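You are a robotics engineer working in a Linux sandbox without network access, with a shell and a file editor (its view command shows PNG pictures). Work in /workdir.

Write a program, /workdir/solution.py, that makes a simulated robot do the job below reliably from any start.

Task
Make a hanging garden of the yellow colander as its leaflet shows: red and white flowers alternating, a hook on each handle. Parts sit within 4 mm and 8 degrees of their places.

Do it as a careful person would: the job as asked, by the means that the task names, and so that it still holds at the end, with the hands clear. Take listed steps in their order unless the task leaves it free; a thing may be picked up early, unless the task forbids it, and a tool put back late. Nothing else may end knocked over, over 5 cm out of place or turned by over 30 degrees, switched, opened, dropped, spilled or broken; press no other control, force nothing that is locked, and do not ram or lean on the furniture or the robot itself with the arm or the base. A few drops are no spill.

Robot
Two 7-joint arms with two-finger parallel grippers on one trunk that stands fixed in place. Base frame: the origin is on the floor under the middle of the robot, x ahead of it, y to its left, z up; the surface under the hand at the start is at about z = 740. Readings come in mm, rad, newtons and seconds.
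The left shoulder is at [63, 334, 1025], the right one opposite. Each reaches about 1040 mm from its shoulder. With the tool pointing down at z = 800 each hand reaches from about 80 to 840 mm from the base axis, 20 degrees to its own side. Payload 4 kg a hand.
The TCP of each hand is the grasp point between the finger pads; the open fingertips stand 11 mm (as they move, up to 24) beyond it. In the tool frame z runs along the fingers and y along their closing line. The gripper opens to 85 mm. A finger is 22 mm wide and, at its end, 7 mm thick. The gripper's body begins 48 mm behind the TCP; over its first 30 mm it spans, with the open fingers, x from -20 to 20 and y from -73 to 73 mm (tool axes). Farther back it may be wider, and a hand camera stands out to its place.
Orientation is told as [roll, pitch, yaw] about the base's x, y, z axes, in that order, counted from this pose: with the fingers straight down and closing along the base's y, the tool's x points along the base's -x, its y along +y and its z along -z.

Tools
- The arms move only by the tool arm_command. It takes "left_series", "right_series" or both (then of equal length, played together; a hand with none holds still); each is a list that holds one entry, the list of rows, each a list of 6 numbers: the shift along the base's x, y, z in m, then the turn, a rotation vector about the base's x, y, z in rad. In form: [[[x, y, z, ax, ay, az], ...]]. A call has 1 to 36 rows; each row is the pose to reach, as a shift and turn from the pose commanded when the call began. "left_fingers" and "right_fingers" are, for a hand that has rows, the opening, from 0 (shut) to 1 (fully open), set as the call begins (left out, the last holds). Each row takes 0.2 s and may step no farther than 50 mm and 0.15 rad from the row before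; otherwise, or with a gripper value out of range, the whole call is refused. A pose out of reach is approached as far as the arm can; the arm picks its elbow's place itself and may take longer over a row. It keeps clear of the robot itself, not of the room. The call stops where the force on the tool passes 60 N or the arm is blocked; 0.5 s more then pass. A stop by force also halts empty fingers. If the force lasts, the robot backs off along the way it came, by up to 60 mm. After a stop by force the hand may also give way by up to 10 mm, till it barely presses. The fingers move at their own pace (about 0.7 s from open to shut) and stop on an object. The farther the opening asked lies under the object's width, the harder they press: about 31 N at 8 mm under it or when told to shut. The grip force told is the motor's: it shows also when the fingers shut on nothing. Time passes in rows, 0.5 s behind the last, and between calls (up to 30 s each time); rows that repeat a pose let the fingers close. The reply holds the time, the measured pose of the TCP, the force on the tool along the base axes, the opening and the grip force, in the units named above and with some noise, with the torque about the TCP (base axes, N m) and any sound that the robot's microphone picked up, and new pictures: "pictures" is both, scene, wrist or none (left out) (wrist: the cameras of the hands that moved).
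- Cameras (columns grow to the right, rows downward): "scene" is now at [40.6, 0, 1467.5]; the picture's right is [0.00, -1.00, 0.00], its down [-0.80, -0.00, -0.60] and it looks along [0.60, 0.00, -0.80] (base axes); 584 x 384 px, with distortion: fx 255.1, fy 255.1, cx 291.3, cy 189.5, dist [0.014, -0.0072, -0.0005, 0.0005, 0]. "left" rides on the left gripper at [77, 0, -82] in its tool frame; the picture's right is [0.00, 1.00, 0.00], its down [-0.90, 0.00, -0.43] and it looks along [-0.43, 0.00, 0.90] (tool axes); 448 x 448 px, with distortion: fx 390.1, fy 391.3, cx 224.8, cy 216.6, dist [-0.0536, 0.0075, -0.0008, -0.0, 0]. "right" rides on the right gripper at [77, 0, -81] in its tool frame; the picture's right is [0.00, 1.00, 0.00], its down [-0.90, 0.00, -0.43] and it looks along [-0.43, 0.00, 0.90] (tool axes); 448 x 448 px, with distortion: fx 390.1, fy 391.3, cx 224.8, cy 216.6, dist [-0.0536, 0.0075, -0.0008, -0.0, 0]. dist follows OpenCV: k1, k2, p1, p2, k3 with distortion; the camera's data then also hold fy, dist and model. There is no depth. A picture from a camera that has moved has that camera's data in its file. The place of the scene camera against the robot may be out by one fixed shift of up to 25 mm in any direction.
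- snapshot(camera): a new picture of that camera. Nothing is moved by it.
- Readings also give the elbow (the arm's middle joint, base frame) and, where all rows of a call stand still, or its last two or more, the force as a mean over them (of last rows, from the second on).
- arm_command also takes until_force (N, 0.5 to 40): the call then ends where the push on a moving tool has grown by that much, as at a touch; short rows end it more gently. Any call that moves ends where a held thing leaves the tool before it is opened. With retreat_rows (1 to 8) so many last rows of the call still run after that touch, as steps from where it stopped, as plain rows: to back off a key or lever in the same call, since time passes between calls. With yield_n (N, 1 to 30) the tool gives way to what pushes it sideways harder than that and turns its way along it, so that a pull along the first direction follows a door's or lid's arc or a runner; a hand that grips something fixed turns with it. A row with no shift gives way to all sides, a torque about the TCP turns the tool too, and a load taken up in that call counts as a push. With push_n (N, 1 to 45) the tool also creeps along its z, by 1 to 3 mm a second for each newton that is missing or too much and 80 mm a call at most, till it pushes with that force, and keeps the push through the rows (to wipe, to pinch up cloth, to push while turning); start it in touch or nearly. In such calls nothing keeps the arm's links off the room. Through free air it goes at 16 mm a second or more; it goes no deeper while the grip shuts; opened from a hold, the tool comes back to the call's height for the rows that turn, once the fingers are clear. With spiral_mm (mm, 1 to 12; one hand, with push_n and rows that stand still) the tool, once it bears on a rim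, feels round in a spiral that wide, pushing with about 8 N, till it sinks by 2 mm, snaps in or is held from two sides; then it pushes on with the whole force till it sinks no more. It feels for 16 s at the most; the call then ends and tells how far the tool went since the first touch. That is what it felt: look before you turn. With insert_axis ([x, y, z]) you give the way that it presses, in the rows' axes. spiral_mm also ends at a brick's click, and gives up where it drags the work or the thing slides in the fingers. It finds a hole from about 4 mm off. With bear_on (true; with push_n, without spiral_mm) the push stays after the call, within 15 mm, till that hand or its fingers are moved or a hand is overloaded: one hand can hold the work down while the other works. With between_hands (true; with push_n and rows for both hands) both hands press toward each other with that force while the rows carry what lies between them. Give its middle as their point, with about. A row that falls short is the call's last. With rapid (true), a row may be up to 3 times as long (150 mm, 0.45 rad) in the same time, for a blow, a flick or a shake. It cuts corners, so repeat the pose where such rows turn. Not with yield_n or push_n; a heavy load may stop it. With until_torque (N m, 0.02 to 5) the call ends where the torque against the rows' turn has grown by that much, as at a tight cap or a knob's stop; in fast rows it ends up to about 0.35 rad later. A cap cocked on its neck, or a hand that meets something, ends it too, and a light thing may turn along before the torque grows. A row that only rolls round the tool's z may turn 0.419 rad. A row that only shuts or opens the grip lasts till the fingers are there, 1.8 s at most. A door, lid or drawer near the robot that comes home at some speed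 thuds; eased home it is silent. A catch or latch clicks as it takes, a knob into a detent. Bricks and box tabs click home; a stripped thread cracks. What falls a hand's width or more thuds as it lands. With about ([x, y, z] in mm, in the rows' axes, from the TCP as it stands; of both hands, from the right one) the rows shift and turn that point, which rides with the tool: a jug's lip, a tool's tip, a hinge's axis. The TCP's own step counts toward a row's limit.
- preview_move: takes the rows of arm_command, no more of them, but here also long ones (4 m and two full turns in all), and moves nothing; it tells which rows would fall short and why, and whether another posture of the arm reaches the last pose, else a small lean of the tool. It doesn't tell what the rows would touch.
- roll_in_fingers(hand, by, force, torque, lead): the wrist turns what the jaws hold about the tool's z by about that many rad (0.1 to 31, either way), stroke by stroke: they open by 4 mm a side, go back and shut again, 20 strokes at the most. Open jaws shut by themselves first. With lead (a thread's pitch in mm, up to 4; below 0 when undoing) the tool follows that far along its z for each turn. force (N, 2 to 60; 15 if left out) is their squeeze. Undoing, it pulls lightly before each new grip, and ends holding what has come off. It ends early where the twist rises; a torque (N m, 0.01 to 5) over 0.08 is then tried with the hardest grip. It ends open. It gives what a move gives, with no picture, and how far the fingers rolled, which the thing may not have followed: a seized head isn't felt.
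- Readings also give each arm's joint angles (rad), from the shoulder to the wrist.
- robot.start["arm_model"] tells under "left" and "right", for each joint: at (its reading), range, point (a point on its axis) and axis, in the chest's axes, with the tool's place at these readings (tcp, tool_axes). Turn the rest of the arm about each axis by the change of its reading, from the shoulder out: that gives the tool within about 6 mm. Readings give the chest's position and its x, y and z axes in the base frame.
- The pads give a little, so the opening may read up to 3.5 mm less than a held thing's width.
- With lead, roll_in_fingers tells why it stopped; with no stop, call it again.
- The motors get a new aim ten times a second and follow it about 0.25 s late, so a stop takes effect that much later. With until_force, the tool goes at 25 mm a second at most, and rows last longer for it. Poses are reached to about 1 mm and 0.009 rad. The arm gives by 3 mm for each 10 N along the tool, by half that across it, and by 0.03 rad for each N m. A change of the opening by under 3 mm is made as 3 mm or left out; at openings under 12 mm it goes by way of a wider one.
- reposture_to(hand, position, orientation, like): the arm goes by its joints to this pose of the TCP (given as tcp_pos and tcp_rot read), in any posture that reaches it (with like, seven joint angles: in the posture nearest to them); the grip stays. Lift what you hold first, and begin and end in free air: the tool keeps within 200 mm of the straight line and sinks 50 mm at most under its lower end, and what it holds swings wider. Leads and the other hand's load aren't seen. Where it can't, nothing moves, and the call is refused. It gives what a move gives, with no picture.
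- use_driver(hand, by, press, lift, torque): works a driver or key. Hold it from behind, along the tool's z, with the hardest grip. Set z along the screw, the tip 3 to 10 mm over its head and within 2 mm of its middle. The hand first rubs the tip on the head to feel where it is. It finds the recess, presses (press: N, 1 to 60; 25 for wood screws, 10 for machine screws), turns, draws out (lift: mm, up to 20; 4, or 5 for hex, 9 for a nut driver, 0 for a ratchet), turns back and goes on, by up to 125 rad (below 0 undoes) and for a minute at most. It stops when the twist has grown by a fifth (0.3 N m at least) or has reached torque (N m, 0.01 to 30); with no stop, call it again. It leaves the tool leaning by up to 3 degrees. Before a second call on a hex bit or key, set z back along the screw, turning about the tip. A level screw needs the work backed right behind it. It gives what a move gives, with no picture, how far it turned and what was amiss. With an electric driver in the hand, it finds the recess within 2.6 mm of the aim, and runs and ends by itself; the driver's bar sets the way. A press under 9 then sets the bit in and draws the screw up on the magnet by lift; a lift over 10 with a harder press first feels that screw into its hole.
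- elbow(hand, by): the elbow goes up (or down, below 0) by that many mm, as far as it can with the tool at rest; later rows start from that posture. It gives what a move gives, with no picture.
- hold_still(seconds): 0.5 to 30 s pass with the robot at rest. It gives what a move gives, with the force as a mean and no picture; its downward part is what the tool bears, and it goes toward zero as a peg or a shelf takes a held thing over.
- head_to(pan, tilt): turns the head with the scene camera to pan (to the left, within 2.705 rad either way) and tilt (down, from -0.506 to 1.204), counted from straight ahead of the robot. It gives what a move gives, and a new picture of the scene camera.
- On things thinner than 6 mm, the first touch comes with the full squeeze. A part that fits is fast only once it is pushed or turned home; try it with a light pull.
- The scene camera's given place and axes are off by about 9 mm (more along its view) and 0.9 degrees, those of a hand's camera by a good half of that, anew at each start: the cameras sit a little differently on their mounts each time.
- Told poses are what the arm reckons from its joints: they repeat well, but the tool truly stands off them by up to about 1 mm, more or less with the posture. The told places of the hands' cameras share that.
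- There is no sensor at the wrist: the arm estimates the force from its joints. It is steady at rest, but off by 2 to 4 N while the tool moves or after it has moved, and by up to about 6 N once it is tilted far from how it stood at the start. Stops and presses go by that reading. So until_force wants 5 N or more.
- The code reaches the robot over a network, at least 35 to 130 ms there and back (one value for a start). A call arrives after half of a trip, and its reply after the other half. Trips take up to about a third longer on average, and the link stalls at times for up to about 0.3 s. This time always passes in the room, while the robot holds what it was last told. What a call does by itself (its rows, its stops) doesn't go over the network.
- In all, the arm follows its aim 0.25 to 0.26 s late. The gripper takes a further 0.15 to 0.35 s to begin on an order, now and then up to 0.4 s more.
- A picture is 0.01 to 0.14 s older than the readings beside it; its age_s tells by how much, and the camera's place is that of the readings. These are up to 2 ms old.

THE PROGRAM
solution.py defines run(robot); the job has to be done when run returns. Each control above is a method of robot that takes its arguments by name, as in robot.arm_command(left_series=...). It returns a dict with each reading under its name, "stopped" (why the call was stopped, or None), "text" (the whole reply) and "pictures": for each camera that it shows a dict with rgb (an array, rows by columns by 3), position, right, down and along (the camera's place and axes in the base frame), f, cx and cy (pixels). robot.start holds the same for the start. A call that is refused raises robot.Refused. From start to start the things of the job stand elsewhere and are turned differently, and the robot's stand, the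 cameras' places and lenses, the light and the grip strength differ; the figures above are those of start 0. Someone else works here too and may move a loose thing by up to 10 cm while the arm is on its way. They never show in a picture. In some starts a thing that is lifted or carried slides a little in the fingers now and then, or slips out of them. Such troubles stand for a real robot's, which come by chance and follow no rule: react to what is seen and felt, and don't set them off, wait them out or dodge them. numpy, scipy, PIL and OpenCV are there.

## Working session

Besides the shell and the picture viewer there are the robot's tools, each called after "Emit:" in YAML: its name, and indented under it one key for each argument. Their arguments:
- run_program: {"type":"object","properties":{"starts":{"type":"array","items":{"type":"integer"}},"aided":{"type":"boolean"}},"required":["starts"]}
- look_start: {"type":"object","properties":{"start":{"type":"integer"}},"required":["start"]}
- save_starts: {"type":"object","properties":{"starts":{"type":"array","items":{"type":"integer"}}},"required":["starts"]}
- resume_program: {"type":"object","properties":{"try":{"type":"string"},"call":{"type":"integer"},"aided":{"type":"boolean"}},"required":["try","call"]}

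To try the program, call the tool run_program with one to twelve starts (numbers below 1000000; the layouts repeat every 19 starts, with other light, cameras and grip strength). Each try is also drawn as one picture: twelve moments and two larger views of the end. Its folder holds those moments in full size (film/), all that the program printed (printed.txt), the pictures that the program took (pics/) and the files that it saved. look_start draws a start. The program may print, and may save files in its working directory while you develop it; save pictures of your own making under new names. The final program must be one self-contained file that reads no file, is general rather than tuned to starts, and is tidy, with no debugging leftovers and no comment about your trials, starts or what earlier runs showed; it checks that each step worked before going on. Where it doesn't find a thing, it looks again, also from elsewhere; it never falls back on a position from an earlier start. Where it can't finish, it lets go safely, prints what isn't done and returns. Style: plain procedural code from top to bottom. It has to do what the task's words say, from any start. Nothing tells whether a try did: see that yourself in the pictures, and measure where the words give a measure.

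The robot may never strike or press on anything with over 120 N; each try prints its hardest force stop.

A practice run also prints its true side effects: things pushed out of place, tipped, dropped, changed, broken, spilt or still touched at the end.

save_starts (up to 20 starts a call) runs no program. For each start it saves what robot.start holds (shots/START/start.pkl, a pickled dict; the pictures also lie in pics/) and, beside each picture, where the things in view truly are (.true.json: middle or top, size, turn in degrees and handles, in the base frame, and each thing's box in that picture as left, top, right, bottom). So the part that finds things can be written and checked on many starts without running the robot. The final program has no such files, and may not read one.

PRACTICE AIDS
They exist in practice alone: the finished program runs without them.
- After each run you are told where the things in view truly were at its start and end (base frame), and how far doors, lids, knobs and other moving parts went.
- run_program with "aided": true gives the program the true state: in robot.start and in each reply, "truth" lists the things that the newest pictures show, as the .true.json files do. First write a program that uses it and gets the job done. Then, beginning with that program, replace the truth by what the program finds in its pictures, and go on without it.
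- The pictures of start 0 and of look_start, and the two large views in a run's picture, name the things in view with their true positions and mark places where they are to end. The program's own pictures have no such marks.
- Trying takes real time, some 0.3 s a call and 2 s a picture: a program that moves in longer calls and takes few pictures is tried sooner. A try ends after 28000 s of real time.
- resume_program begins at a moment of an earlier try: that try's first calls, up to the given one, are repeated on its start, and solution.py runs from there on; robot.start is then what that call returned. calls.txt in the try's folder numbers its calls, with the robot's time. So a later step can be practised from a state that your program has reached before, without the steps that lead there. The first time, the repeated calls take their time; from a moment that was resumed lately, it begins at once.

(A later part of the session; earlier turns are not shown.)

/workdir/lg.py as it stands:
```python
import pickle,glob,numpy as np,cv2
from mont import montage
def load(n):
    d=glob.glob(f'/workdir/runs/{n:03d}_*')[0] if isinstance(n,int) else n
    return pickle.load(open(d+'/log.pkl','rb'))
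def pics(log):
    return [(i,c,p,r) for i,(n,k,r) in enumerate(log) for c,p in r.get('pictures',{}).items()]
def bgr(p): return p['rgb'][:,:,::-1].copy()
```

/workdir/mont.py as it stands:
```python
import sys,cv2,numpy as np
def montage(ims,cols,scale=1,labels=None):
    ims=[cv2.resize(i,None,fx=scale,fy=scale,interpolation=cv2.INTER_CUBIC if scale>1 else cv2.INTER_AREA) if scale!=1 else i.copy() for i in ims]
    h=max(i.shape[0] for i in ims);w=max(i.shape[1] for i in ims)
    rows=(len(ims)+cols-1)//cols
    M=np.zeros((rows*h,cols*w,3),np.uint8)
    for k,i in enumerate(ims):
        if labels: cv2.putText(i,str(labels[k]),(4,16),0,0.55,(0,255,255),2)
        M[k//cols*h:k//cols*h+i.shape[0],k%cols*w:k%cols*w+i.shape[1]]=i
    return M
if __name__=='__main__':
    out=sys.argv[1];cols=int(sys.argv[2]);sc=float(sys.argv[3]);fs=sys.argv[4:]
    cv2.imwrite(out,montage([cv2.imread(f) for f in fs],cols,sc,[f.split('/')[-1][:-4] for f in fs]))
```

```bash
cd /workdir; grep -v -e '  garden' runs/014_start0/log.txt | cut -c1-190
```

```text
39 colander [559.7 18.6 738.8] 92.78 [0.1 1.5 0.1]
70 stock ((block, [755.0 -308.0]), (white, [671.0 -518.0]), (white, [685.0 -424.0]), (pot, [400.0 -177.0]), (pot, [472.0 -537.0]), (red, [523.0 -229.0]), (pot, [574.0 -368.0]), (red, [355.0 
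70 pad None [748.8 378.1] left [0.0 330.0] 0.30 25.86 51.39 151.20
75   seen ([0.3 -1.0 0.0], 0.78)
77   close [0.1 -0.3 0.0] 0.83 T[-0.3 0.2 1.2] yaw -85 tilt 0
80   grip 47.90 1.80 [-0.5 0.1 0.2]
81   load [-8.3 0.2 6.5] [-0.0 -9.2 0.0] 0.64 47.90 T[-0.3 -0.0 1.2] yaw -84 tilt 0
86   load [-10.2 0.0 7.8] [-0.0 -5.5 0.0] 0.56 47.90 T[0.0 0.6 1.2] yaw -115 tilt 0
86   drain ([-0.0 -0.1 -0.4], 0.01)
88   load [-9.4 -0.1 6.4] [0.0 -12.1 -0.0] 0.57 47.90 T[-0.6 0.3 0.6] yaw -115 tilt 0
89   down [0.4 -0.2 -0.5] stopped in row 7 (left hand): the held thing left the tool; the commanded pose is now the measured one (2.90, -0.60, 1.50)
92   drain ([-0.1 -0.2 -0.4], -0.01)
92   seated [0.0 0.1 -1.3] 0.00 0.78 T[-0.6 0.7 1.2] yaw -115 tilt 0
92 disc None [450.6 331.4] left [0.0 349.0] 0.30 25.99 50.84 184.50
98   seen ([-0.5 -0.2 0.0], 0.76)
100   close [-0.1 -0.6 0.0] 0.53 T[0.0 0.3 1.2] yaw 163 tilt 0
103   grip 50.50 18.70 [0.1 -0.2 0.3]
104   load [0.2 0.3 -0.1] [0.2 -0.5 -0.7] 0.37 50.50 T[0.0 -0.5 1.2] yaw 164 tilt 0
109   load [0.5 0.0 -0.0] [0.2 -0.1 -0.5] 0.33 50.50 T[0.4 0.6 1.1] yaw 153 tilt 0
109   drain ([0.1 0.1 -0.7], 0.05)
111   load [0.3 0.4 -0.3] [0.2 -0.2 -0.5] 0.32 50.50 T[0.1 0.3 0.3] yaw 153 tilt 0
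112   down [-0.8 -0.2 -0.4] None (1.40, 1.90, 3.10)
115   drain None
115   seated [-0.1 -0.4 -0.6] 0.39 0.61 T[-0.6 -0.4 1.2] yaw 153 tilt 0
115 cup None [900.9 301.6] left [0.0 330.0] 0.45 25.93 50.25 219.80
121   seen ([-1.0 -1.1 0.0], 0.79)
123   close [0.2 -0.3 0.0] 0.82 T[-0.0 -0.2 1.2] yaw 84 tilt 0
126   grip 49.50 25.10 [0.5 -0.5 0.9]
127   load [0.2 0.2 -1.2] [-0.0 -0.6 -0.0] 0.82 49.50 T[-0.0 0.5 1.2] yaw 83 tilt 0
132   load [-4.7 -0.4 -3.1] [-0.0 -5.0 0.0] 0.76 48.80 T[0.7 0.3 1.2] yaw 48 tilt 1
134   load [-1.7 0.0 -1.6] [0.0 -2.5 -0.0] 0.77 48.80 T[-0.1 0.4 0.7] yaw 48 tilt 0
135   down [0.4 0.0 -0.1] None (2.90, -0.40, 1.10)
138   seated [1.1 -0.5 2.1] 0.00 0.84 T[0.8 -0.1 1.2] yaw 48 tilt 0
138 pot 5 [472.0 -537.3] right [330.0 60.0] 0.30 25.89 50.73 255.10
145   seen ([-0.8 2.0 0.0], 0.58)
147   close [0.1 -0.4 0.0] 0.51 T[-0.2 -0.3 1.2] yaw -153 tilt 0
150   grip 56.10 26.90 [-0.1 0.1 -0.1]
151   load [-3.3 -0.7 -1.3] [0.0 -3.9 -0.0] 0.58 56.10 T[0.9 -0.1 1.2] yaw -153 tilt 0
157   load [-0.9 -0.6 -1.9] [0.0 -2.4 -0.0] 0.52 56.10 T[-0.5 0.7 1.8] yaw -63 tilt 0
160   load [-0.5 -0.6 -1.3] [0.0 -1.8 -0.0] 0.55 56.10 T[0.2 -0.1 1.0] yaw -63 tilt 0
161   down [-0.1 -0.3 -0.6] None (-2.80, 1.30, 2.80)
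164   seated [-0.1 0.2 1.2] 0.00 0.58 T[-0.4 0.2 1.2] yaw -63 tilt 0
164 pot 4 [400.5 -176.5] right [20.0 350.0] 0.15 25.85 46.21 293.90
169   seen ([1.4 -0.6 0.0], 0.51)
171   close [-0.7 -0.2 0.0] 0.39 T[0.8 -0.7 1.2] yaw 92 tilt 0
174   grip 53.10 24.00 [0.1 0.6 0.0]
175   load [-5.1 -0.6 1.0] [-0.0 -4.1 -0.0] 0.43 53.10 T[-0.0 -0.2 1.2] yaw 92 tilt 0
180   load [-9.8 -0.4 -0.7] [0.0 -12.1 -0.0] 0.46 53.10 T[0.1 0.0 1.3] yaw 62 tilt 0
182   load [-9.8 -0.5 -1.0] [0.0 -12.1 -0.0] 0.45 53.10 T[-0.2 -0.2 1.0] yaw 62 tilt 1
183   down [-0.2 -0.2 -0.6] None (-2.60, 2.20, 3.90)
186   seated [1.4 -0.6 2.5] 0.00 0.55 T[0.4 -0.5 1.2] yaw 62 tilt 0
186 pot 0 [586.3 -457.0] right [330.0 140.0] 0.30 25.43 44.48 327.60
191   seen ([-0.7 0.2 0.0], 0.57)
193   close [0.2 -0.2 0.0] 0.51 T[0.2 -0.0 1.2] yaw 167 tilt 0
196   grip 56.10 26.00 [-0.2 0.1 0.7]
197   load [-5.1 -0.1 -1.6] [-0.0 -5.5 0.0] 0.59 56.10 T[0.0 -0.3 1.2] yaw 167 tilt 0
202   load [3.4 0.6 0.8] [-0.0 7.4 0.0] 0.44 56.10 T[-0.2 0.4 1.8] yaw -23 tilt 1
205   load [3.6 1.1 0.5] [0.0 6.5 -0.0] 0.47 56.10 T[-0.1 0.9 1.5] yaw -23 tilt 1
206   down [-0.0 0.1 -0.3] None (-0.80, 1.10, -0.20)
209   seated [-0.2 0.8 2.5] 0.00 0.51 T[0.7 0.2 1.2] yaw -23 tilt 0
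209 pot 3 [574.1 -368.4] right [0.0 110.0] 0.30 25.85 44.80 365.60
214   seen ([-0.5 0.0 0.0], 0.55)
216   close [0.4 -0.1 0.0] 0.52 T[0.0 -0.5 1.2] yaw 85 tilt 0
219   grip 55.40 26.60 [-0.0 -0.5 0.9]
220   load [-3.6 -0.5 -1.0] [0.0 -4.7 -0.0] 0.59 55.40 T[0.0 -0.3 1.2] yaw 85 tilt 0
225   load [-4.0 0.3 -0.9] [0.0 -4.9 -0.0] 0.53 55.40 T[0.2 0.1 0.8] yaw -166 tilt 0
229   load [-3.9 0.7 -1.2] [0.0 -5.2 -0.0] 0.51 55.40 T[0.8 -0.2 1.5] yaw -165 tilt 0
230   down [0.2 -0.6 -0.3] None (0.70, 1.90, 4.80)
233   seated [0.5 -0.7 0.4] 0.00 0.52 T[-0.2 -0.6 1.2] yaw -166 tilt 0
233 pot 1 [627.7 -187.0] right [40.0 10.0] 0.45 24.91 44.25 404.40
237   seen ([0.4 -1.1 0.0], 0.57)
239   close [3.3 -1.2 0.0] 0.05 T[42.7 -27.7 1.2] yaw 117 tilt 0
239 pot 1 [628.1 -188.1] right [40.0 10.0] 0.45 25.10 44.44 415.40
244   seen None
247 pot 1 [673.8 -217.2] right [10.0 10.0] 0.60 25.98 45.41 425.60
251   seen ([-0.6 0.2 0.0], 0.54)
253   close [0.7 0.3 0.0] 0.51 T[0.2 -0.2 1.2] yaw 117 tilt 0
256   grip 53.10 24.20 [0.2 -0.4 -0.0]
257   load [-4.2 -0.2 -6.7] [-0.0 -9.2 0.0] 0.50 53.10 T[0.1 -0.0 1.2] yaw 118 tilt 0
262   load [-4.0 -0.5 -6.8] [-0.0 -9.2 -0.0] 0.49 53.10 T[-0.4 0.3 0.6] yaw 118 tilt 0
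264   load [11.7 -0.5 -0.9] [-0.0 10.5 0.0] 0.45 53.10 T[-0.1 -0.7 0.8] yaw 118 tilt 0
265   down [0.3 0.3 -0.0] None (-1.20, 1.80, 5.40)
268   seated [0.3 0.5 1.2] 0.00 0.56 T[-0.1 0.8 1.2] yaw 118 tilt 0
268 pot 2 [601.0 -273.6] right [350.0 60.0] 0.30 25.44 38.55 457.60
273   seen ([0.1 0.9 0.0], 0.59)
275   close [0.3 -0.1 0.0] 0.49 T[-0.4 -0.2 1.2] yaw -90 tilt 0
278   grip 55.10 30.90 [-0.4 0.2 0.1]
279   load [-5.0 -0.5 -1.6] [0.0 -5.5 0.0] 0.58 55.10 T[-0.4 0.6 1.2] yaw -90 tilt 0
283   load [9.3 0.1 -3.1] [-0.0 8.5 0.0] 0.52 53.10 T[0.0 -0.2 0.4] yaw -12 tilt 0
285   load [8.8 -0.5 -3.6] [0.0 5.9 -0.0] 0.50 53.10 T[0.2 0.4 0.9] yaw -12 tilt 1
286   down [0.4 -0.1 -0.3] None (-0.30, 2.90, 3.30)
289   seated [0.5 0.2 1.8] 0.00 0.58 T[0.4 0.4 1.2] yaw -12 tilt 0
289 white 5 [492.7 -326.6] right [0.0 30.0] 0.30 25.98 51.30 489.90
293   seen ([0.4 2.3 0.0], 0.75)
295   close [0.1 -0.3 0.0] 0.68 T[-0.3 -0.4 1.2] yaw -171 tilt 0
298   grip 39.30 5.90 [0.4 -0.4 1.2]
299   load [-11.9 0.8 -1.1] [-1.1 -6.6 3.7] 0.37 39.30 T[0.7 0.3 1.2] yaw -171 tilt 0
304   load [0.4 -0.0 -3.0] [-0.1 -0.7 0.2] 0.34 39.60 T[0.2 0.4 2.1] yaw -141 tilt 0
308   load [-22.0 -2.6 -1.1] [-0.6 -12.1 2.0] 0.39 39.60 T[0.1 0.5 1.0] yaw -141 tilt 1
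309   down [0.2 -0.2 -0.8] None (0.30, 1.90, 0.40)
312   seated [-0.3 0.0 -0.7] 27.13 0.74 T[-0.0 -0.4 1.2] yaw -140 tilt 0
312 red 4 [521.6 -227.9] right [10.0 330.0] 0.30 25.91 49.36 523.50
318   seen ([1.9 -0.7 0.0], 0.71)
320   close [-0.1 -0.1 0.0] 0.72 T[0.6 -0.3 1.2] yaw -61 tilt 0
323   grip 39.90 4.20 [-0.1 0.3 0.6]
324   load [-21.7 -1.7 0.0] [-0.2 -12.1 0.8] 0.42 39.90 T[0.6 0.3 1.2] yaw -63 tilt 0
328   load [-14.8 -1.6 -7.7] [-1.2 -6.6 3.8] 0.40 39.60 T[0.4 0.6 0.7] yaw -103 tilt 0
330   load [-21.6 -0.2 -1.2] [0.8 -12.1 -2.7] 0.37 39.60 T[-0.1 0.3 0.9] yaw -103 tilt 0
331   down [0.2 -0.4 -0.5] None (-0.80, 0.50, 2.30)
334   seated [0.2 -0.1 -0.4] 4.27 0.71 T[0.4 -0.7 1.2] yaw -104 tilt 0
334 red 0 [355.3 -322.7] right [50.0 330.0] 0.15 24.30 46.98 558.90
340   seen ([0.4 0.6 0.0], 0.63)
342   close [-0.6 -0.2 0.0] 0.62 T[0.8 0.3 1.2] yaw -10 tilt 0
345   grip 40.30 4.50 [0.5 0.4 0.4]
346   load [-19.0 -1.6 0.8] [-0.2 -9.9 1.0] 0.42 40.30 T[1.3 -0.1 1.2] yaw -10 tilt 0
351   load [-23.7 -2.4 1.4] [-0.6 -12.1 3.9] 0.42 39.90 T[-0.2 -0.1 0.2] yaw -93 tilt 0
353   load [-22.4 -2.3 1.7] [-0.6 -11.2 4.2] 0.43 39.90 T[-0.7 0.1 -0.6] yaw -94 tilt 1
354   down [0.3 0.6 0.5] None (-0.10, 1.20, 4.00)
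357   seated [0.0 1.4 -1.0] 13.45 0.67 T[0.1 0.9 1.2] yaw -94 tilt 0
357 white 3 [687.1 -423.2] right [330.0 70.0] 0.30 25.25 48.50 601.60
363   seen ([-0.6 -1.1 0.0], 0.76)
365   close [-0.3 0.4 0.0] 0.72 T[0.8 -1.0 1.2] yaw -122 tilt 0
368   grip 39.90 5.00 [0.2 -0.0 0.5]
369   load [-18.3 -0.2 0.8] [-0.2 -10.3 0.5] 0.36 39.90 T[0.7 -0.1 1.2] yaw -122 tilt 0
374   load [-11.8 1.2 4.9] [1.6 -6.1 -5.2] 0.29 39.90 T[0.9 0.2 1.3] yaw -22 tilt 0
377   load [-19.8 1.3 1.2] [-0.1 -11.1 0.2] 0.31 39.90 T[0.9 1.2 1.4] yaw -22 tilt 0
378   down [0.7 0.4 -0.3] None (-1.30, 2.00, 2.90)
381   seated [1.3 1.2 0.0] 26.58 0.77 T[1.6 1.0 1.2] yaw -21 tilt 0
381 white 1 [671.5 -518.0] right [340.0 30.0] 0.30 25.90 51.17 636.60
387   seen ([0.5 0.6 0.0], 0.69)
389   close [-0.1 0.0 0.0] 0.66 T[-68.9 471.4 95.2] yaw -21 tilt 0
392   grip 40.30 4.00 [0.0 0.1 1.3]
393   load [-12.8 -1.0 3.9] [0.6 -6.1 -1.9] 0.31 40.30 T[-68.8 471.5 95.2] yaw -21 tilt 0
398   load [-16.4 0.4 -1.6] [0.1 -10.7 -0.4] 0.29 39.90 T[113.2 71.4 -130.1] yaw -140 tilt 0
400   load [-4.4 -0.3 4.5] [-0.2 -1.8 0.6] 0.31 39.90 T[111.8 72.6 -58.8] yaw -140 tilt 0
401   down [0.2 0.3 -0.2] None (0.20, 0.80, 2.70)
404   seated [0.7 1.1 -0.7] 7.61 0.72 T[111.7 71.6 1.2] yaw -140 tilt 0
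404 red 2 [745.7 -11.0] right [90.0 60.0] 0.85 14.77 33.31 670.20
409   seen ([1.3 -0.8 0.0], 0.70)
411   close [-0.4 0.3 0.0] 0.70 T[0.3 -0.5 1.2] yaw 85 tilt 0
414   grip 40.30 4.20 [0.8 0.3 1.6]
415   load [6.3 1.2 20.0] [-0.4 10.7 0.3] 0.38 40.30 T[-0.5 0.5 1.2] yaw 84 tilt 0
419   load [8.1 1.1 20.3] [-0.7 12.1 0.6] 0.39 40.30 T[-0.3 0.1 0.9] yaw 55 tilt 0
422   load [7.1 0.8 20.1] [-0.0 11.6 0.0] 0.38 40.30 T[0.1 0.3 1.0] yaw 54 tilt 0
423   down [0.1 0.1 -0.4] None (-3.60, 1.30, 4.90)
426   seated [-0.3 0.3 -1.5] -17.63 0.70 T[-0.7 -0.7 1.2] yaw 55 tilt 0
426 stopper None [829.8 305.9] left [0.0 330.0] 0.30 25.94 51.46 708.60
434   seen ([0.7 0.6 0.0], 0.71)
436   close [0.0 -0.2 0.0] 0.51 T[-0.5 -0.3 1.2] yaw 171 tilt 0
439   grip 15.50 22.10 [0.2 0.1 0.8]
440   load [-1.4 0.5 0.3] [-0.0 -3.3 0.0] 0.60 15.50 T[-0.5 -0.5 1.2] yaw 171 tilt 0
441 STOP arm_command stopped in row 4 (left hand): the held thing left the tool; the commanded pose is now the measured one
441   lift stopped stopped in row 4 (left hand): the held thing left the tool; the commanded pose is now the measured one T[1.5 -6.3 1.2] yaw 161 tilt 0
453 stopper None [832.3 300.9] left [0.0 330.0] 0.30 25.92 51.45 756.00
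458   seen ([-0.1 -0.9 0.0], 0.69)
460   close [0.1 -0.4 0.0] 0.53 T[-0.2 0.4 1.2] yaw 161 tilt 0
463   grip 15.50 21.70 [-0.3 0.1 0.8]
464   load [-1.3 0.1 0.1] [0.0 -3.3 0.0] 0.59 15.50 T[-0.2 0.5 1.2] yaw 161 tilt 0
469   load [-1.5 0.2 -0.2] [0.0 -3.4 -0.0] 0.55 15.50 T[-0.2 0.7 1.2] yaw 131 tilt 0
473   load [-1.7 0.2 0.1] [-0.0 -3.7 0.0] 0.56 15.50 T[-1.0 0.2 0.8] yaw 131 tilt 0
474   down [0.3 -0.3 -0.2] None (1.00, -0.20, 2.80)
477   seated [2.2 -0.9 4.7] 0.00 0.54 T[0.5 0.7 1.2] yaw 131 tilt 0
483   slot (([2.1 1.4 -0.1], 0.33), ([2.8 -0.0 -0.1], 0.20)) 0.54 T[0.9 -1.5 -40.8] yaw -72 tilt 3
483   slot (([-1.1 0.2 -0.0], 0.35), ([-0.9 -0.3 -0.0], 0.15)) 0.54 T[-18.8 60.5 -40.8] yaw -72 tilt 3
483 hook 0 ((merit, 20.52), (hand, right), (flip, 3.14), (lean, 0.15), (parts, (23.49, -2.57)))
488   block [-1.7 1.5 0.0] 0.04 0.53
493   grip 4.00 [-0.2 0.2 0.0]
495   lift None
501   shown [1.5 0.0 4.0] [0.0 -0.2 -0.0] 0.40 T[247.9 -158.6 -285.3] yaw -72 tilt 3
504   carry None
505   handle [-2.2 0.1 0.0] 0.37
509   in None (-0.90, 1.50, 2.50)
510   in None (-0.20, 3.50, 0.40)
511   in None (-0.50, 2.20, 0.20)
518   hung T[197.9 -432.7 -75.5] yaw -72 tilt 3 T[-1.1 0.7 1.2] yaw -88 tilt 0
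521   slot (([-0.9 -0.0 -0.0], 0.23), ([-1.1 0.7 -0.0], 0.11)) 0.62 T[0.7 -0.8 -40.8] yaw -72 tilt 3
521   slot (([-1.1 -1.2 -0.0], 0.14), ([-1.3 -0.5 -0.0], 0.13)) 0.62 T[-19.4 61.1 -40.8] yaw -72 tilt 3
521 hook 1 ((merit, 18.23), (hand, right), (flip, 3.14), (lean, 0.15), (parts, (23.32, -4.69)))
528   block [-1.3 0.9 0.0] -0.17 0.58
531   grip 4.00 [0.4 -0.0 0.9]
533   lift None
538   shown [3.0 0.0 2.2] [-0.0 1.0 -0.0] 0.37 T[2.1 0.0 -41.6] yaw 0 tilt 0
541   carry None
542   handle [-1.7 0.0 0.0] 0.27
546   in None (1.40, 0.90, -2.60)
547   in None (-0.30, -1.60, -3.20)
548   in None (1.40, -2.40, -1.70)
555   hung T[0.4 -6.2 -0.5] yaw -87 tilt 5 T[1.7 -5.0 1.2] yaw -87 tilt 0
```

View /workdir/runs/014_start0/film.png

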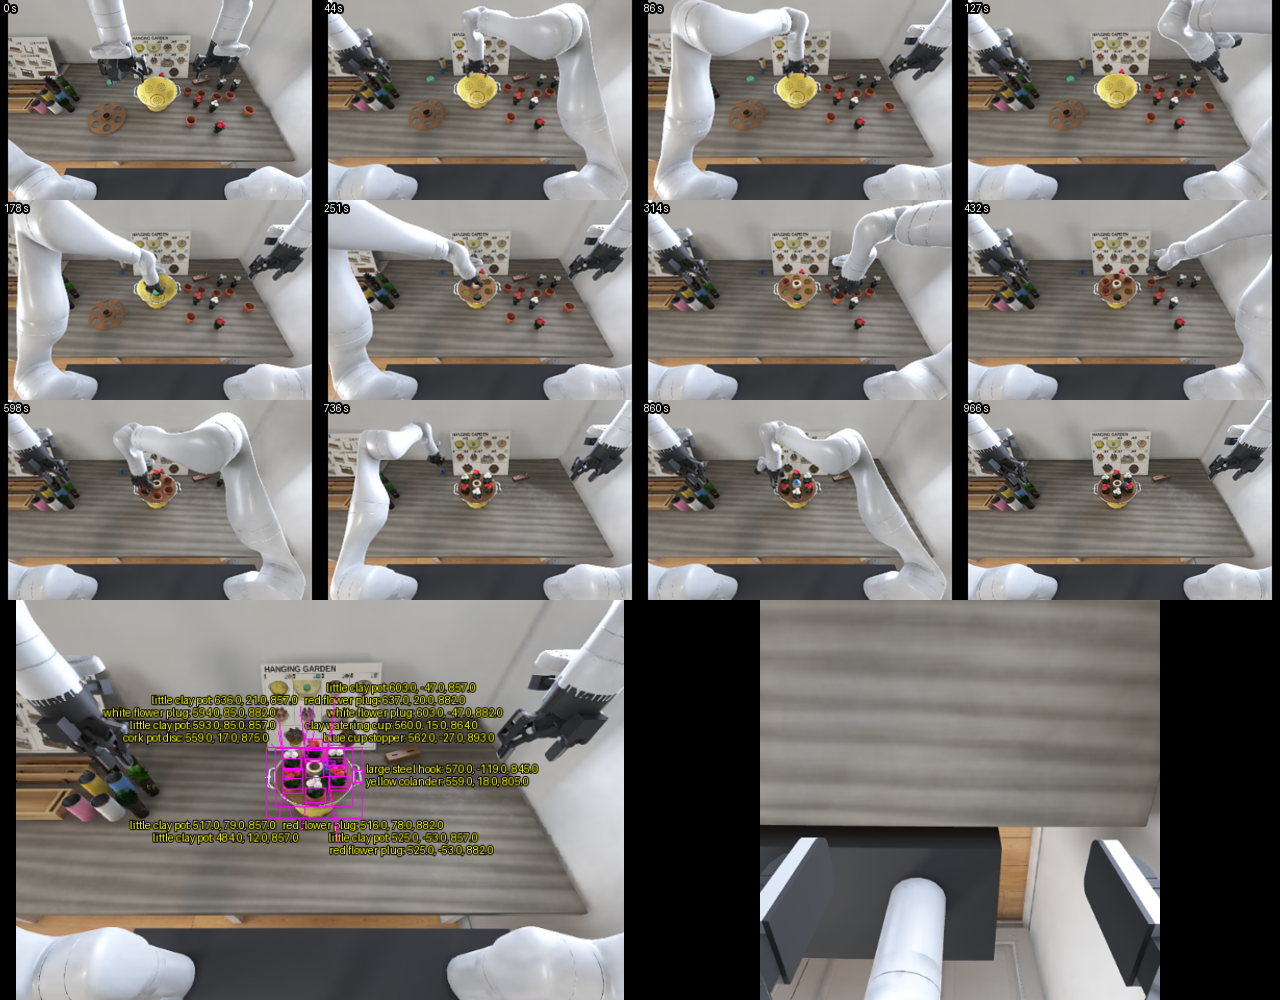

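```bash
cd /workdir; python - <<'E'
from lg import *
log=load('runs/014_start0')
for i,(n,k,r) in enumerate(log):
    if i>=477 and r.get('truth') and (n=='snapshot' or i>535):
        g=lambda s:[(t['centre'],t['yaw'],t['tilt']) for t in r['truth'] if s in t['name']]
        print(i,n,r.get('right_tcp_pos'),r.get('right_contact_force'),g('colander'),g('stopper'),g('hook'))
P=[(i,c,p) for i,c,p,r in pics(log) if i>=483]
cv2.imwrite('v/a.png',montage([bgr(p) for i,c,p in P],6,.72,[f'{i} {c}' for i,c,p in P]))
E
grep -e garden runs/014_start0/log.txt | tail -6;  grep -e STOP -e None -e early runs/014_start2/log.txt | grep -v -e down -e ' in ' | cut -c1-150; tail -32 runs/014_start2/log.txt | cut -c1-170
```

```text
477 snapshot None None [([560.0, 19.0, 805.0], -88.0, 0)] [([561.0, 19.0, 911.0], 131.0, 0)] []
483 snapshot None None [([560.0, 19.0, 805.0], -88.0, 0)] [([561.0, 19.0, 911.0], 131.0, 0)] [([748.0, -278.0, 770.0], -72.0, 3)]
488 snapshot None None [([560.0, 19.0, 805.0], -88.0, 0)] [([561.0, 19.0, 911.0], 131.0, 0)] [([748.0, -278.0, 770.0], -72.0, 3)]
494 snapshot None None [([560.0, 19.0, 805.0], -88.0, 0)] [([561.0, 19.0, 911.0], 131.0, 0)] [([748.0, -278.0, 770.0], -72.0, 3)]
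501 snapshot None None [([560.0, 19.0, 805.0], -88.0, 0)] [([561.0, 19.0, 911.0], 131.0, 0)] [([748.0, -278.0, 770.0], -72.0, 3)]
505 snapshot None None [([560.0, 19.0, 805.0], -88.0, 0)] [([561.0, 19.0, 911.0], 131.0, 0)] [([748.0, -278.0, 770.0], -72.0, 3)]
507 snapshot None None [([560.0, 19.0, 805.0], -88.0, 0)] [([561.0, 19.0, 911.0], 131.0, 0)] [([748.0, -278.0, 770.0], -72.0, 3)]
515 snapshot None None [([560.0, 19.0, 805.0], -88.0, 0)] [([561.0, 19.0, 911.0], 131.0, 0)] [([748.0, -278.0, 770.0], -72.0, 3)]
518 snapshot None None [([560.0, 19.0, 805.0], -88.0, 0)] [([561.0, 19.0, 911.0], 131.0, 0)] [([748.0, -278.0, 770.0], -72.0, 3)]
521 snapshot None None [([559.0, 17.0, 805.0], -87.0, 0)] [([562.0, -29.0, 893.0], -159.0, 91)] [([748.0, -278.0, 770.0], -72.0, 3)]
528 snapshot None None [([559.0, 17.0, 805.0], -87.0, 0)] [([562.0, -29.0, 893.0], -159.0, 91)] [([748.0, -278.0, 770.0], -72.0, 3)]
532 snapshot None None [([559.0, 17.0, 805.0], -87.0, 0)] [([562.0, -29.0, 893.0], -159.0, 91)] [([747.0, -278.0, 770.0], -72.0, 0)]
536 reposture_to [495.6, -120.1, 1056.8] [0.2, 1.8, 1.2] [([559.0, 17.0, 805.0], -87.0, 0)] [([562.0, -29.0, 893.0], -159.0, 91)] [([502.0, -120.0, 1014.0], 0.0, 0)]
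537 reposture_to [495.6, -120.1, 1056.8] [-0.1, 2.3, -0.2] [([559.0, 17.0, 805.0], -87.0, 0)] [([562.0, -29.0, 893.0], -159.0, 91)] [([502.0, -120.0, 1014.0], 0.0, 0)]
538 snapshot None None [([559.0, 17.0, 805.0], -87.0, 0)] [([562.0, -29.0, 893.0], -159.0, 91)] [([502.0, -120.0, 1014.0], 0.0, 0)]
539 reposture_to [495.5, -120.2, 1056.9] [0.1, 2.5, 0.2] [([559.0, 17.0, 805.0], -87.0, 0)] [([562.0, -29.0, 893.0], -159.0, 91)] [([502.0, -120.0, 1014.0], 0.0, 0)]
540 reposture_to [495.6, -120.1, 1056.9] [0.6, 2.1, -0.3] [([559.0, 17.0, 805.0], -87.0, 0)] [([562.0, -29.0, 893.0], -159.0, 91)] [([502.0, -120.0, 1014.0], 0.0, 0)]
541 reposture_to [571.5, -135.6, 1033.8] [-0.1, 1.9, 1.1] [([559.0, 17.0, 805.0], -87.0, 0)] [([562.0, -29.0, 893.0], -159.0, 91)] [([572.0, -142.0, 991.0], -86.0, 0)]
542 snapshot None None [([559.0, 17.0, 805.0], -87.0, 0)] [([562.0, -29.0, 893.0], -159.0, 91)] [([572.0, -142.0, 991.0], -86.0, 0)]
543 arm_command [570.1, -130.5, 942.8] [1.2, 2.9, 0.1] [([559.0, 17.0, 805.0], -87.0, 0)] [([562.0, -29.0, 893.0], -159.0, 91)] [([570.0, -137.0, 900.0], -87.0, 0)]
544 snapshot None None [([559.0, 17.0, 805.0], -87.0, 0)] [([562.0, -29.0, 893.0], -159.0, 91)] [([570.0, -137.0, 900.0], -87.0, 0)]
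545 arm_command [570.4, -130.6, 920.6] [1.2, 1.9, 0.5] [([559.0, 17.0, 805.0], -87.0, 0)] [([562.0, -29.0, 893.0], -159.0, 91)] [([571.0, -137.0, 878.0], -87.0, 0)]
546 arm_command [570.4, -122.0, 910.6] [1.4, 0.9, -2.6] [([559.0, 17.0, 805.0], -87.0, 0)] [([562.0, -29.0, 893.0], -159.0, 91)] [([571.0, -129.0, 868.0], -86.0, 3)]
547 arm_command [569.9, -112.8, 900.2] [-0.3, -1.6, -3.2] [([559.0, 17.0, 805.0], -87.0, 0)] [([562.0, -28.0, 893.0], -159.0, 90)] [([570.0, -122.0, 858.0], -86.0, 8)]
548 arm_command [568.8, -109.2, 896.1] [1.4, -2.4, -1.7] [([559.0, 18.0, 805.0], -87.0, 0)] [([562.0, -27.0, 893.0], -159.0, 90)] [([570.0, -119.0, 854.0], -87.0, 9)]
549 arm_command [568.9, -108.2, 896.1] [1.0, 1.6, -1.0] [([559.0, 18.0, 805.0], -87.0, 0)] [([562.0, -27.0, 893.0], -159.0, 90)] [([570.0, -119.0, 845.0], -87.0, 5)]
550 arm_command [569.3, -107.3, 946.8] [0.5, 2.9, -0.5] [([559.0, 18.0, 805.0], -87.0, 0)] [([562.0, -27.0, 893.0], -159.0, 90)] [([570.0, -119.0, 845.0], -87.0, 5)]
551 arm_command [569.3, -107.4, 946.2] [0.7, 2.8, -0.4] [([559.0, 18.0, 805.0], -87.0, 0)] [([562.0, -27.0, 893.0], -159.0, 90)] [([570.0, -119.0, 845.0], -87.0, 5)]
552 snapshot None None [([559.0, 18.0, 805.0], -87.0, 0)] [([562.0, -27.0, 893.0], -159.0, 90)] [([570.0, -119.0, 845.0], -87.0, 5)]
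553 arm_command [569.0, -107.7, 987.5] [0.6, 2.4, -1.2] [([559.0, 18.0, 805.0], -87.0, 0)] [([562.0, -27.0, 893.0], -159.0, 90)] [([570.0, -119.0, 845.0], -87.0, 5)]
554 reposture_to [499.2, -155.1, 986.6] [-0.9, 3.6, -0.5] [([559.0, 18.0, 805.0], -87.0, 0)] [([562.0, -27.0, 893.0], -159.0, 90)] [([570.0, -119.0, 845.0], -87.0, 5)]
555 snapshot None None [([559.0, 18.0, 805.0], -87.0, 0)] [([562.0, -27.0, 893.0], -159.0, 90)] [([570.0, -119.0, 845.0], -87.0, 5)]
556 arm_command [499.7, -154.9, 1039.8] [-1.7, 2.1, -1.1] [([559.0, 18.0, 805.0], -87.0, 0)] [([562.0, -27.0, 893.0], -159.0, 90)] [([570.0, -119.0, 845.0], -87.0, 5)]
557 reposture_to [399.5, -399.9, 1100.1] [0.8, 1.6, 1.3] [([559.0, 18.0, 805.0], -87.0, 0)] [([562.0, -27.0, 893.0], -159.0, 90)] [([570.0, -119.0, 845.0], -87.0, 5)]
419   garden [-1.0 -0.3] 0.00 0.23
426   garden [0.1 0.6] 0.00 0.34
469   garden [0.7 -1.0] -0.31 0.26
477   garden [-0.0 0.6] 0.45 0.26
505   garden [0.5 -0.1] 0.89 0.15
542   garden [-3.7 4.8] 2.14 0.14
70 pad None [826.6 525.6] left [10.0 330.0] 0.30 25.85 51.31 152.80
94 disc None [498.6 370.4] left [10.0 312.0] 0.30 25.84 50.69 190.50
116   drain None
116 cup None [887.7 317.7] left [310.0 330.0] 0.72 24.28 46.40 224.10
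310   seen None
431 stopper None [670.0 315.5] left [0.0 330.0] 0.30 25.95 51.43 714.50
473   lift None
481   carry None
510   lift None
519   carry None
452   down [0.7 -0.2 -0.1] None (0.80, -0.50, 2.70)
455   garden [-1.0 -0.6] -0.63 0.28
455   seated [3.5 -1.7 8.4] 0.00 0.59 T[2.5 0.6 0.3] yaw -119 tilt 0
461   slot (([2.1 0.8 -0.1], 0.28), ([2.0 0.5 -0.1], 0.23)) 0.54 T[1.6 -0.7 -41.7] yaw -81 tilt 3
461   slot (([-1.1 0.3 -0.0], 0.33), ([-0.9 -0.4 -0.0], 0.20)) 0.54 T[-7.5 63.7 -41.7] yaw -81 tilt 3
461 hook 0 ((merit, 17.63), (hand, right), (flip, 3.14), (lean, 0.30), (parts, (22.88, -3.64)))
468   block [-0.8 0.6 0.0] 0.21 0.50
471   grip 4.00 [0.2 -0.1 0.4]
473   lift None
478   shown [0.5 0.0 1.5] [0.0 -2.0 0.0] 0.39 T[1.8 0.0 -41.5] yaw 0 tilt 1
481   carry None
482   garden [-2.9 3.8] 0.42 0.18
482   handle [1.8 0.8 0.0] 0.36
486   in None (-0.70, 0.80, -1.20)
487   in None (0.10, 2.20, -1.40)
488   in None (-2.60, -0.80, 0.70)
495   hung T[1.3 0.1 -1.5] yaw 4 tilt 1 T[3.4 -2.2 0.3] yaw 4 tilt 0
498   slot (([-0.1 -2.1 -0.0], 0.14), ([-0.2 -2.1 -0.0], 0.14)) 0.62 T[-26.9 347.1 33.3] yaw 4 tilt 1
498   slot (([-1.0 0.7 -0.0], 0.33), ([-1.1 0.3 -0.0], 0.19)) 0.62 T[-36.2 411.5 33.3] yaw 4 tilt 1
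498 hook 1 ((merit, 17.78), (hand, right), (flip, 0), (lean, 0), (parts, (22.51, -3.93)))
503   block [-0.3 -1.0 0.0] 0.18 0.55
508   grip 4.00 [-0.4 0.4 -0.1]
510   lift None
516   shown [-0.0 0.0 2.9] [0.0 -1.1 -0.0] 0.41 T none
519   carry None
520   garden [6.6 -3.3] 2.52 0.12
520   handle [2.2 -3.3 0.0] 0.35
525   in None (-0.90, 2.40, -0.60)
526   in None (-0.40, 0.40, 0.10)
527   in None (0.20, 0.80, -0.40)
532 REFUSED right ([375.0 136.1 987.9], -1.07, 0.90)
534   hung T none T[3.4 -2.2 0.3] yaw 4 tilt 0
```

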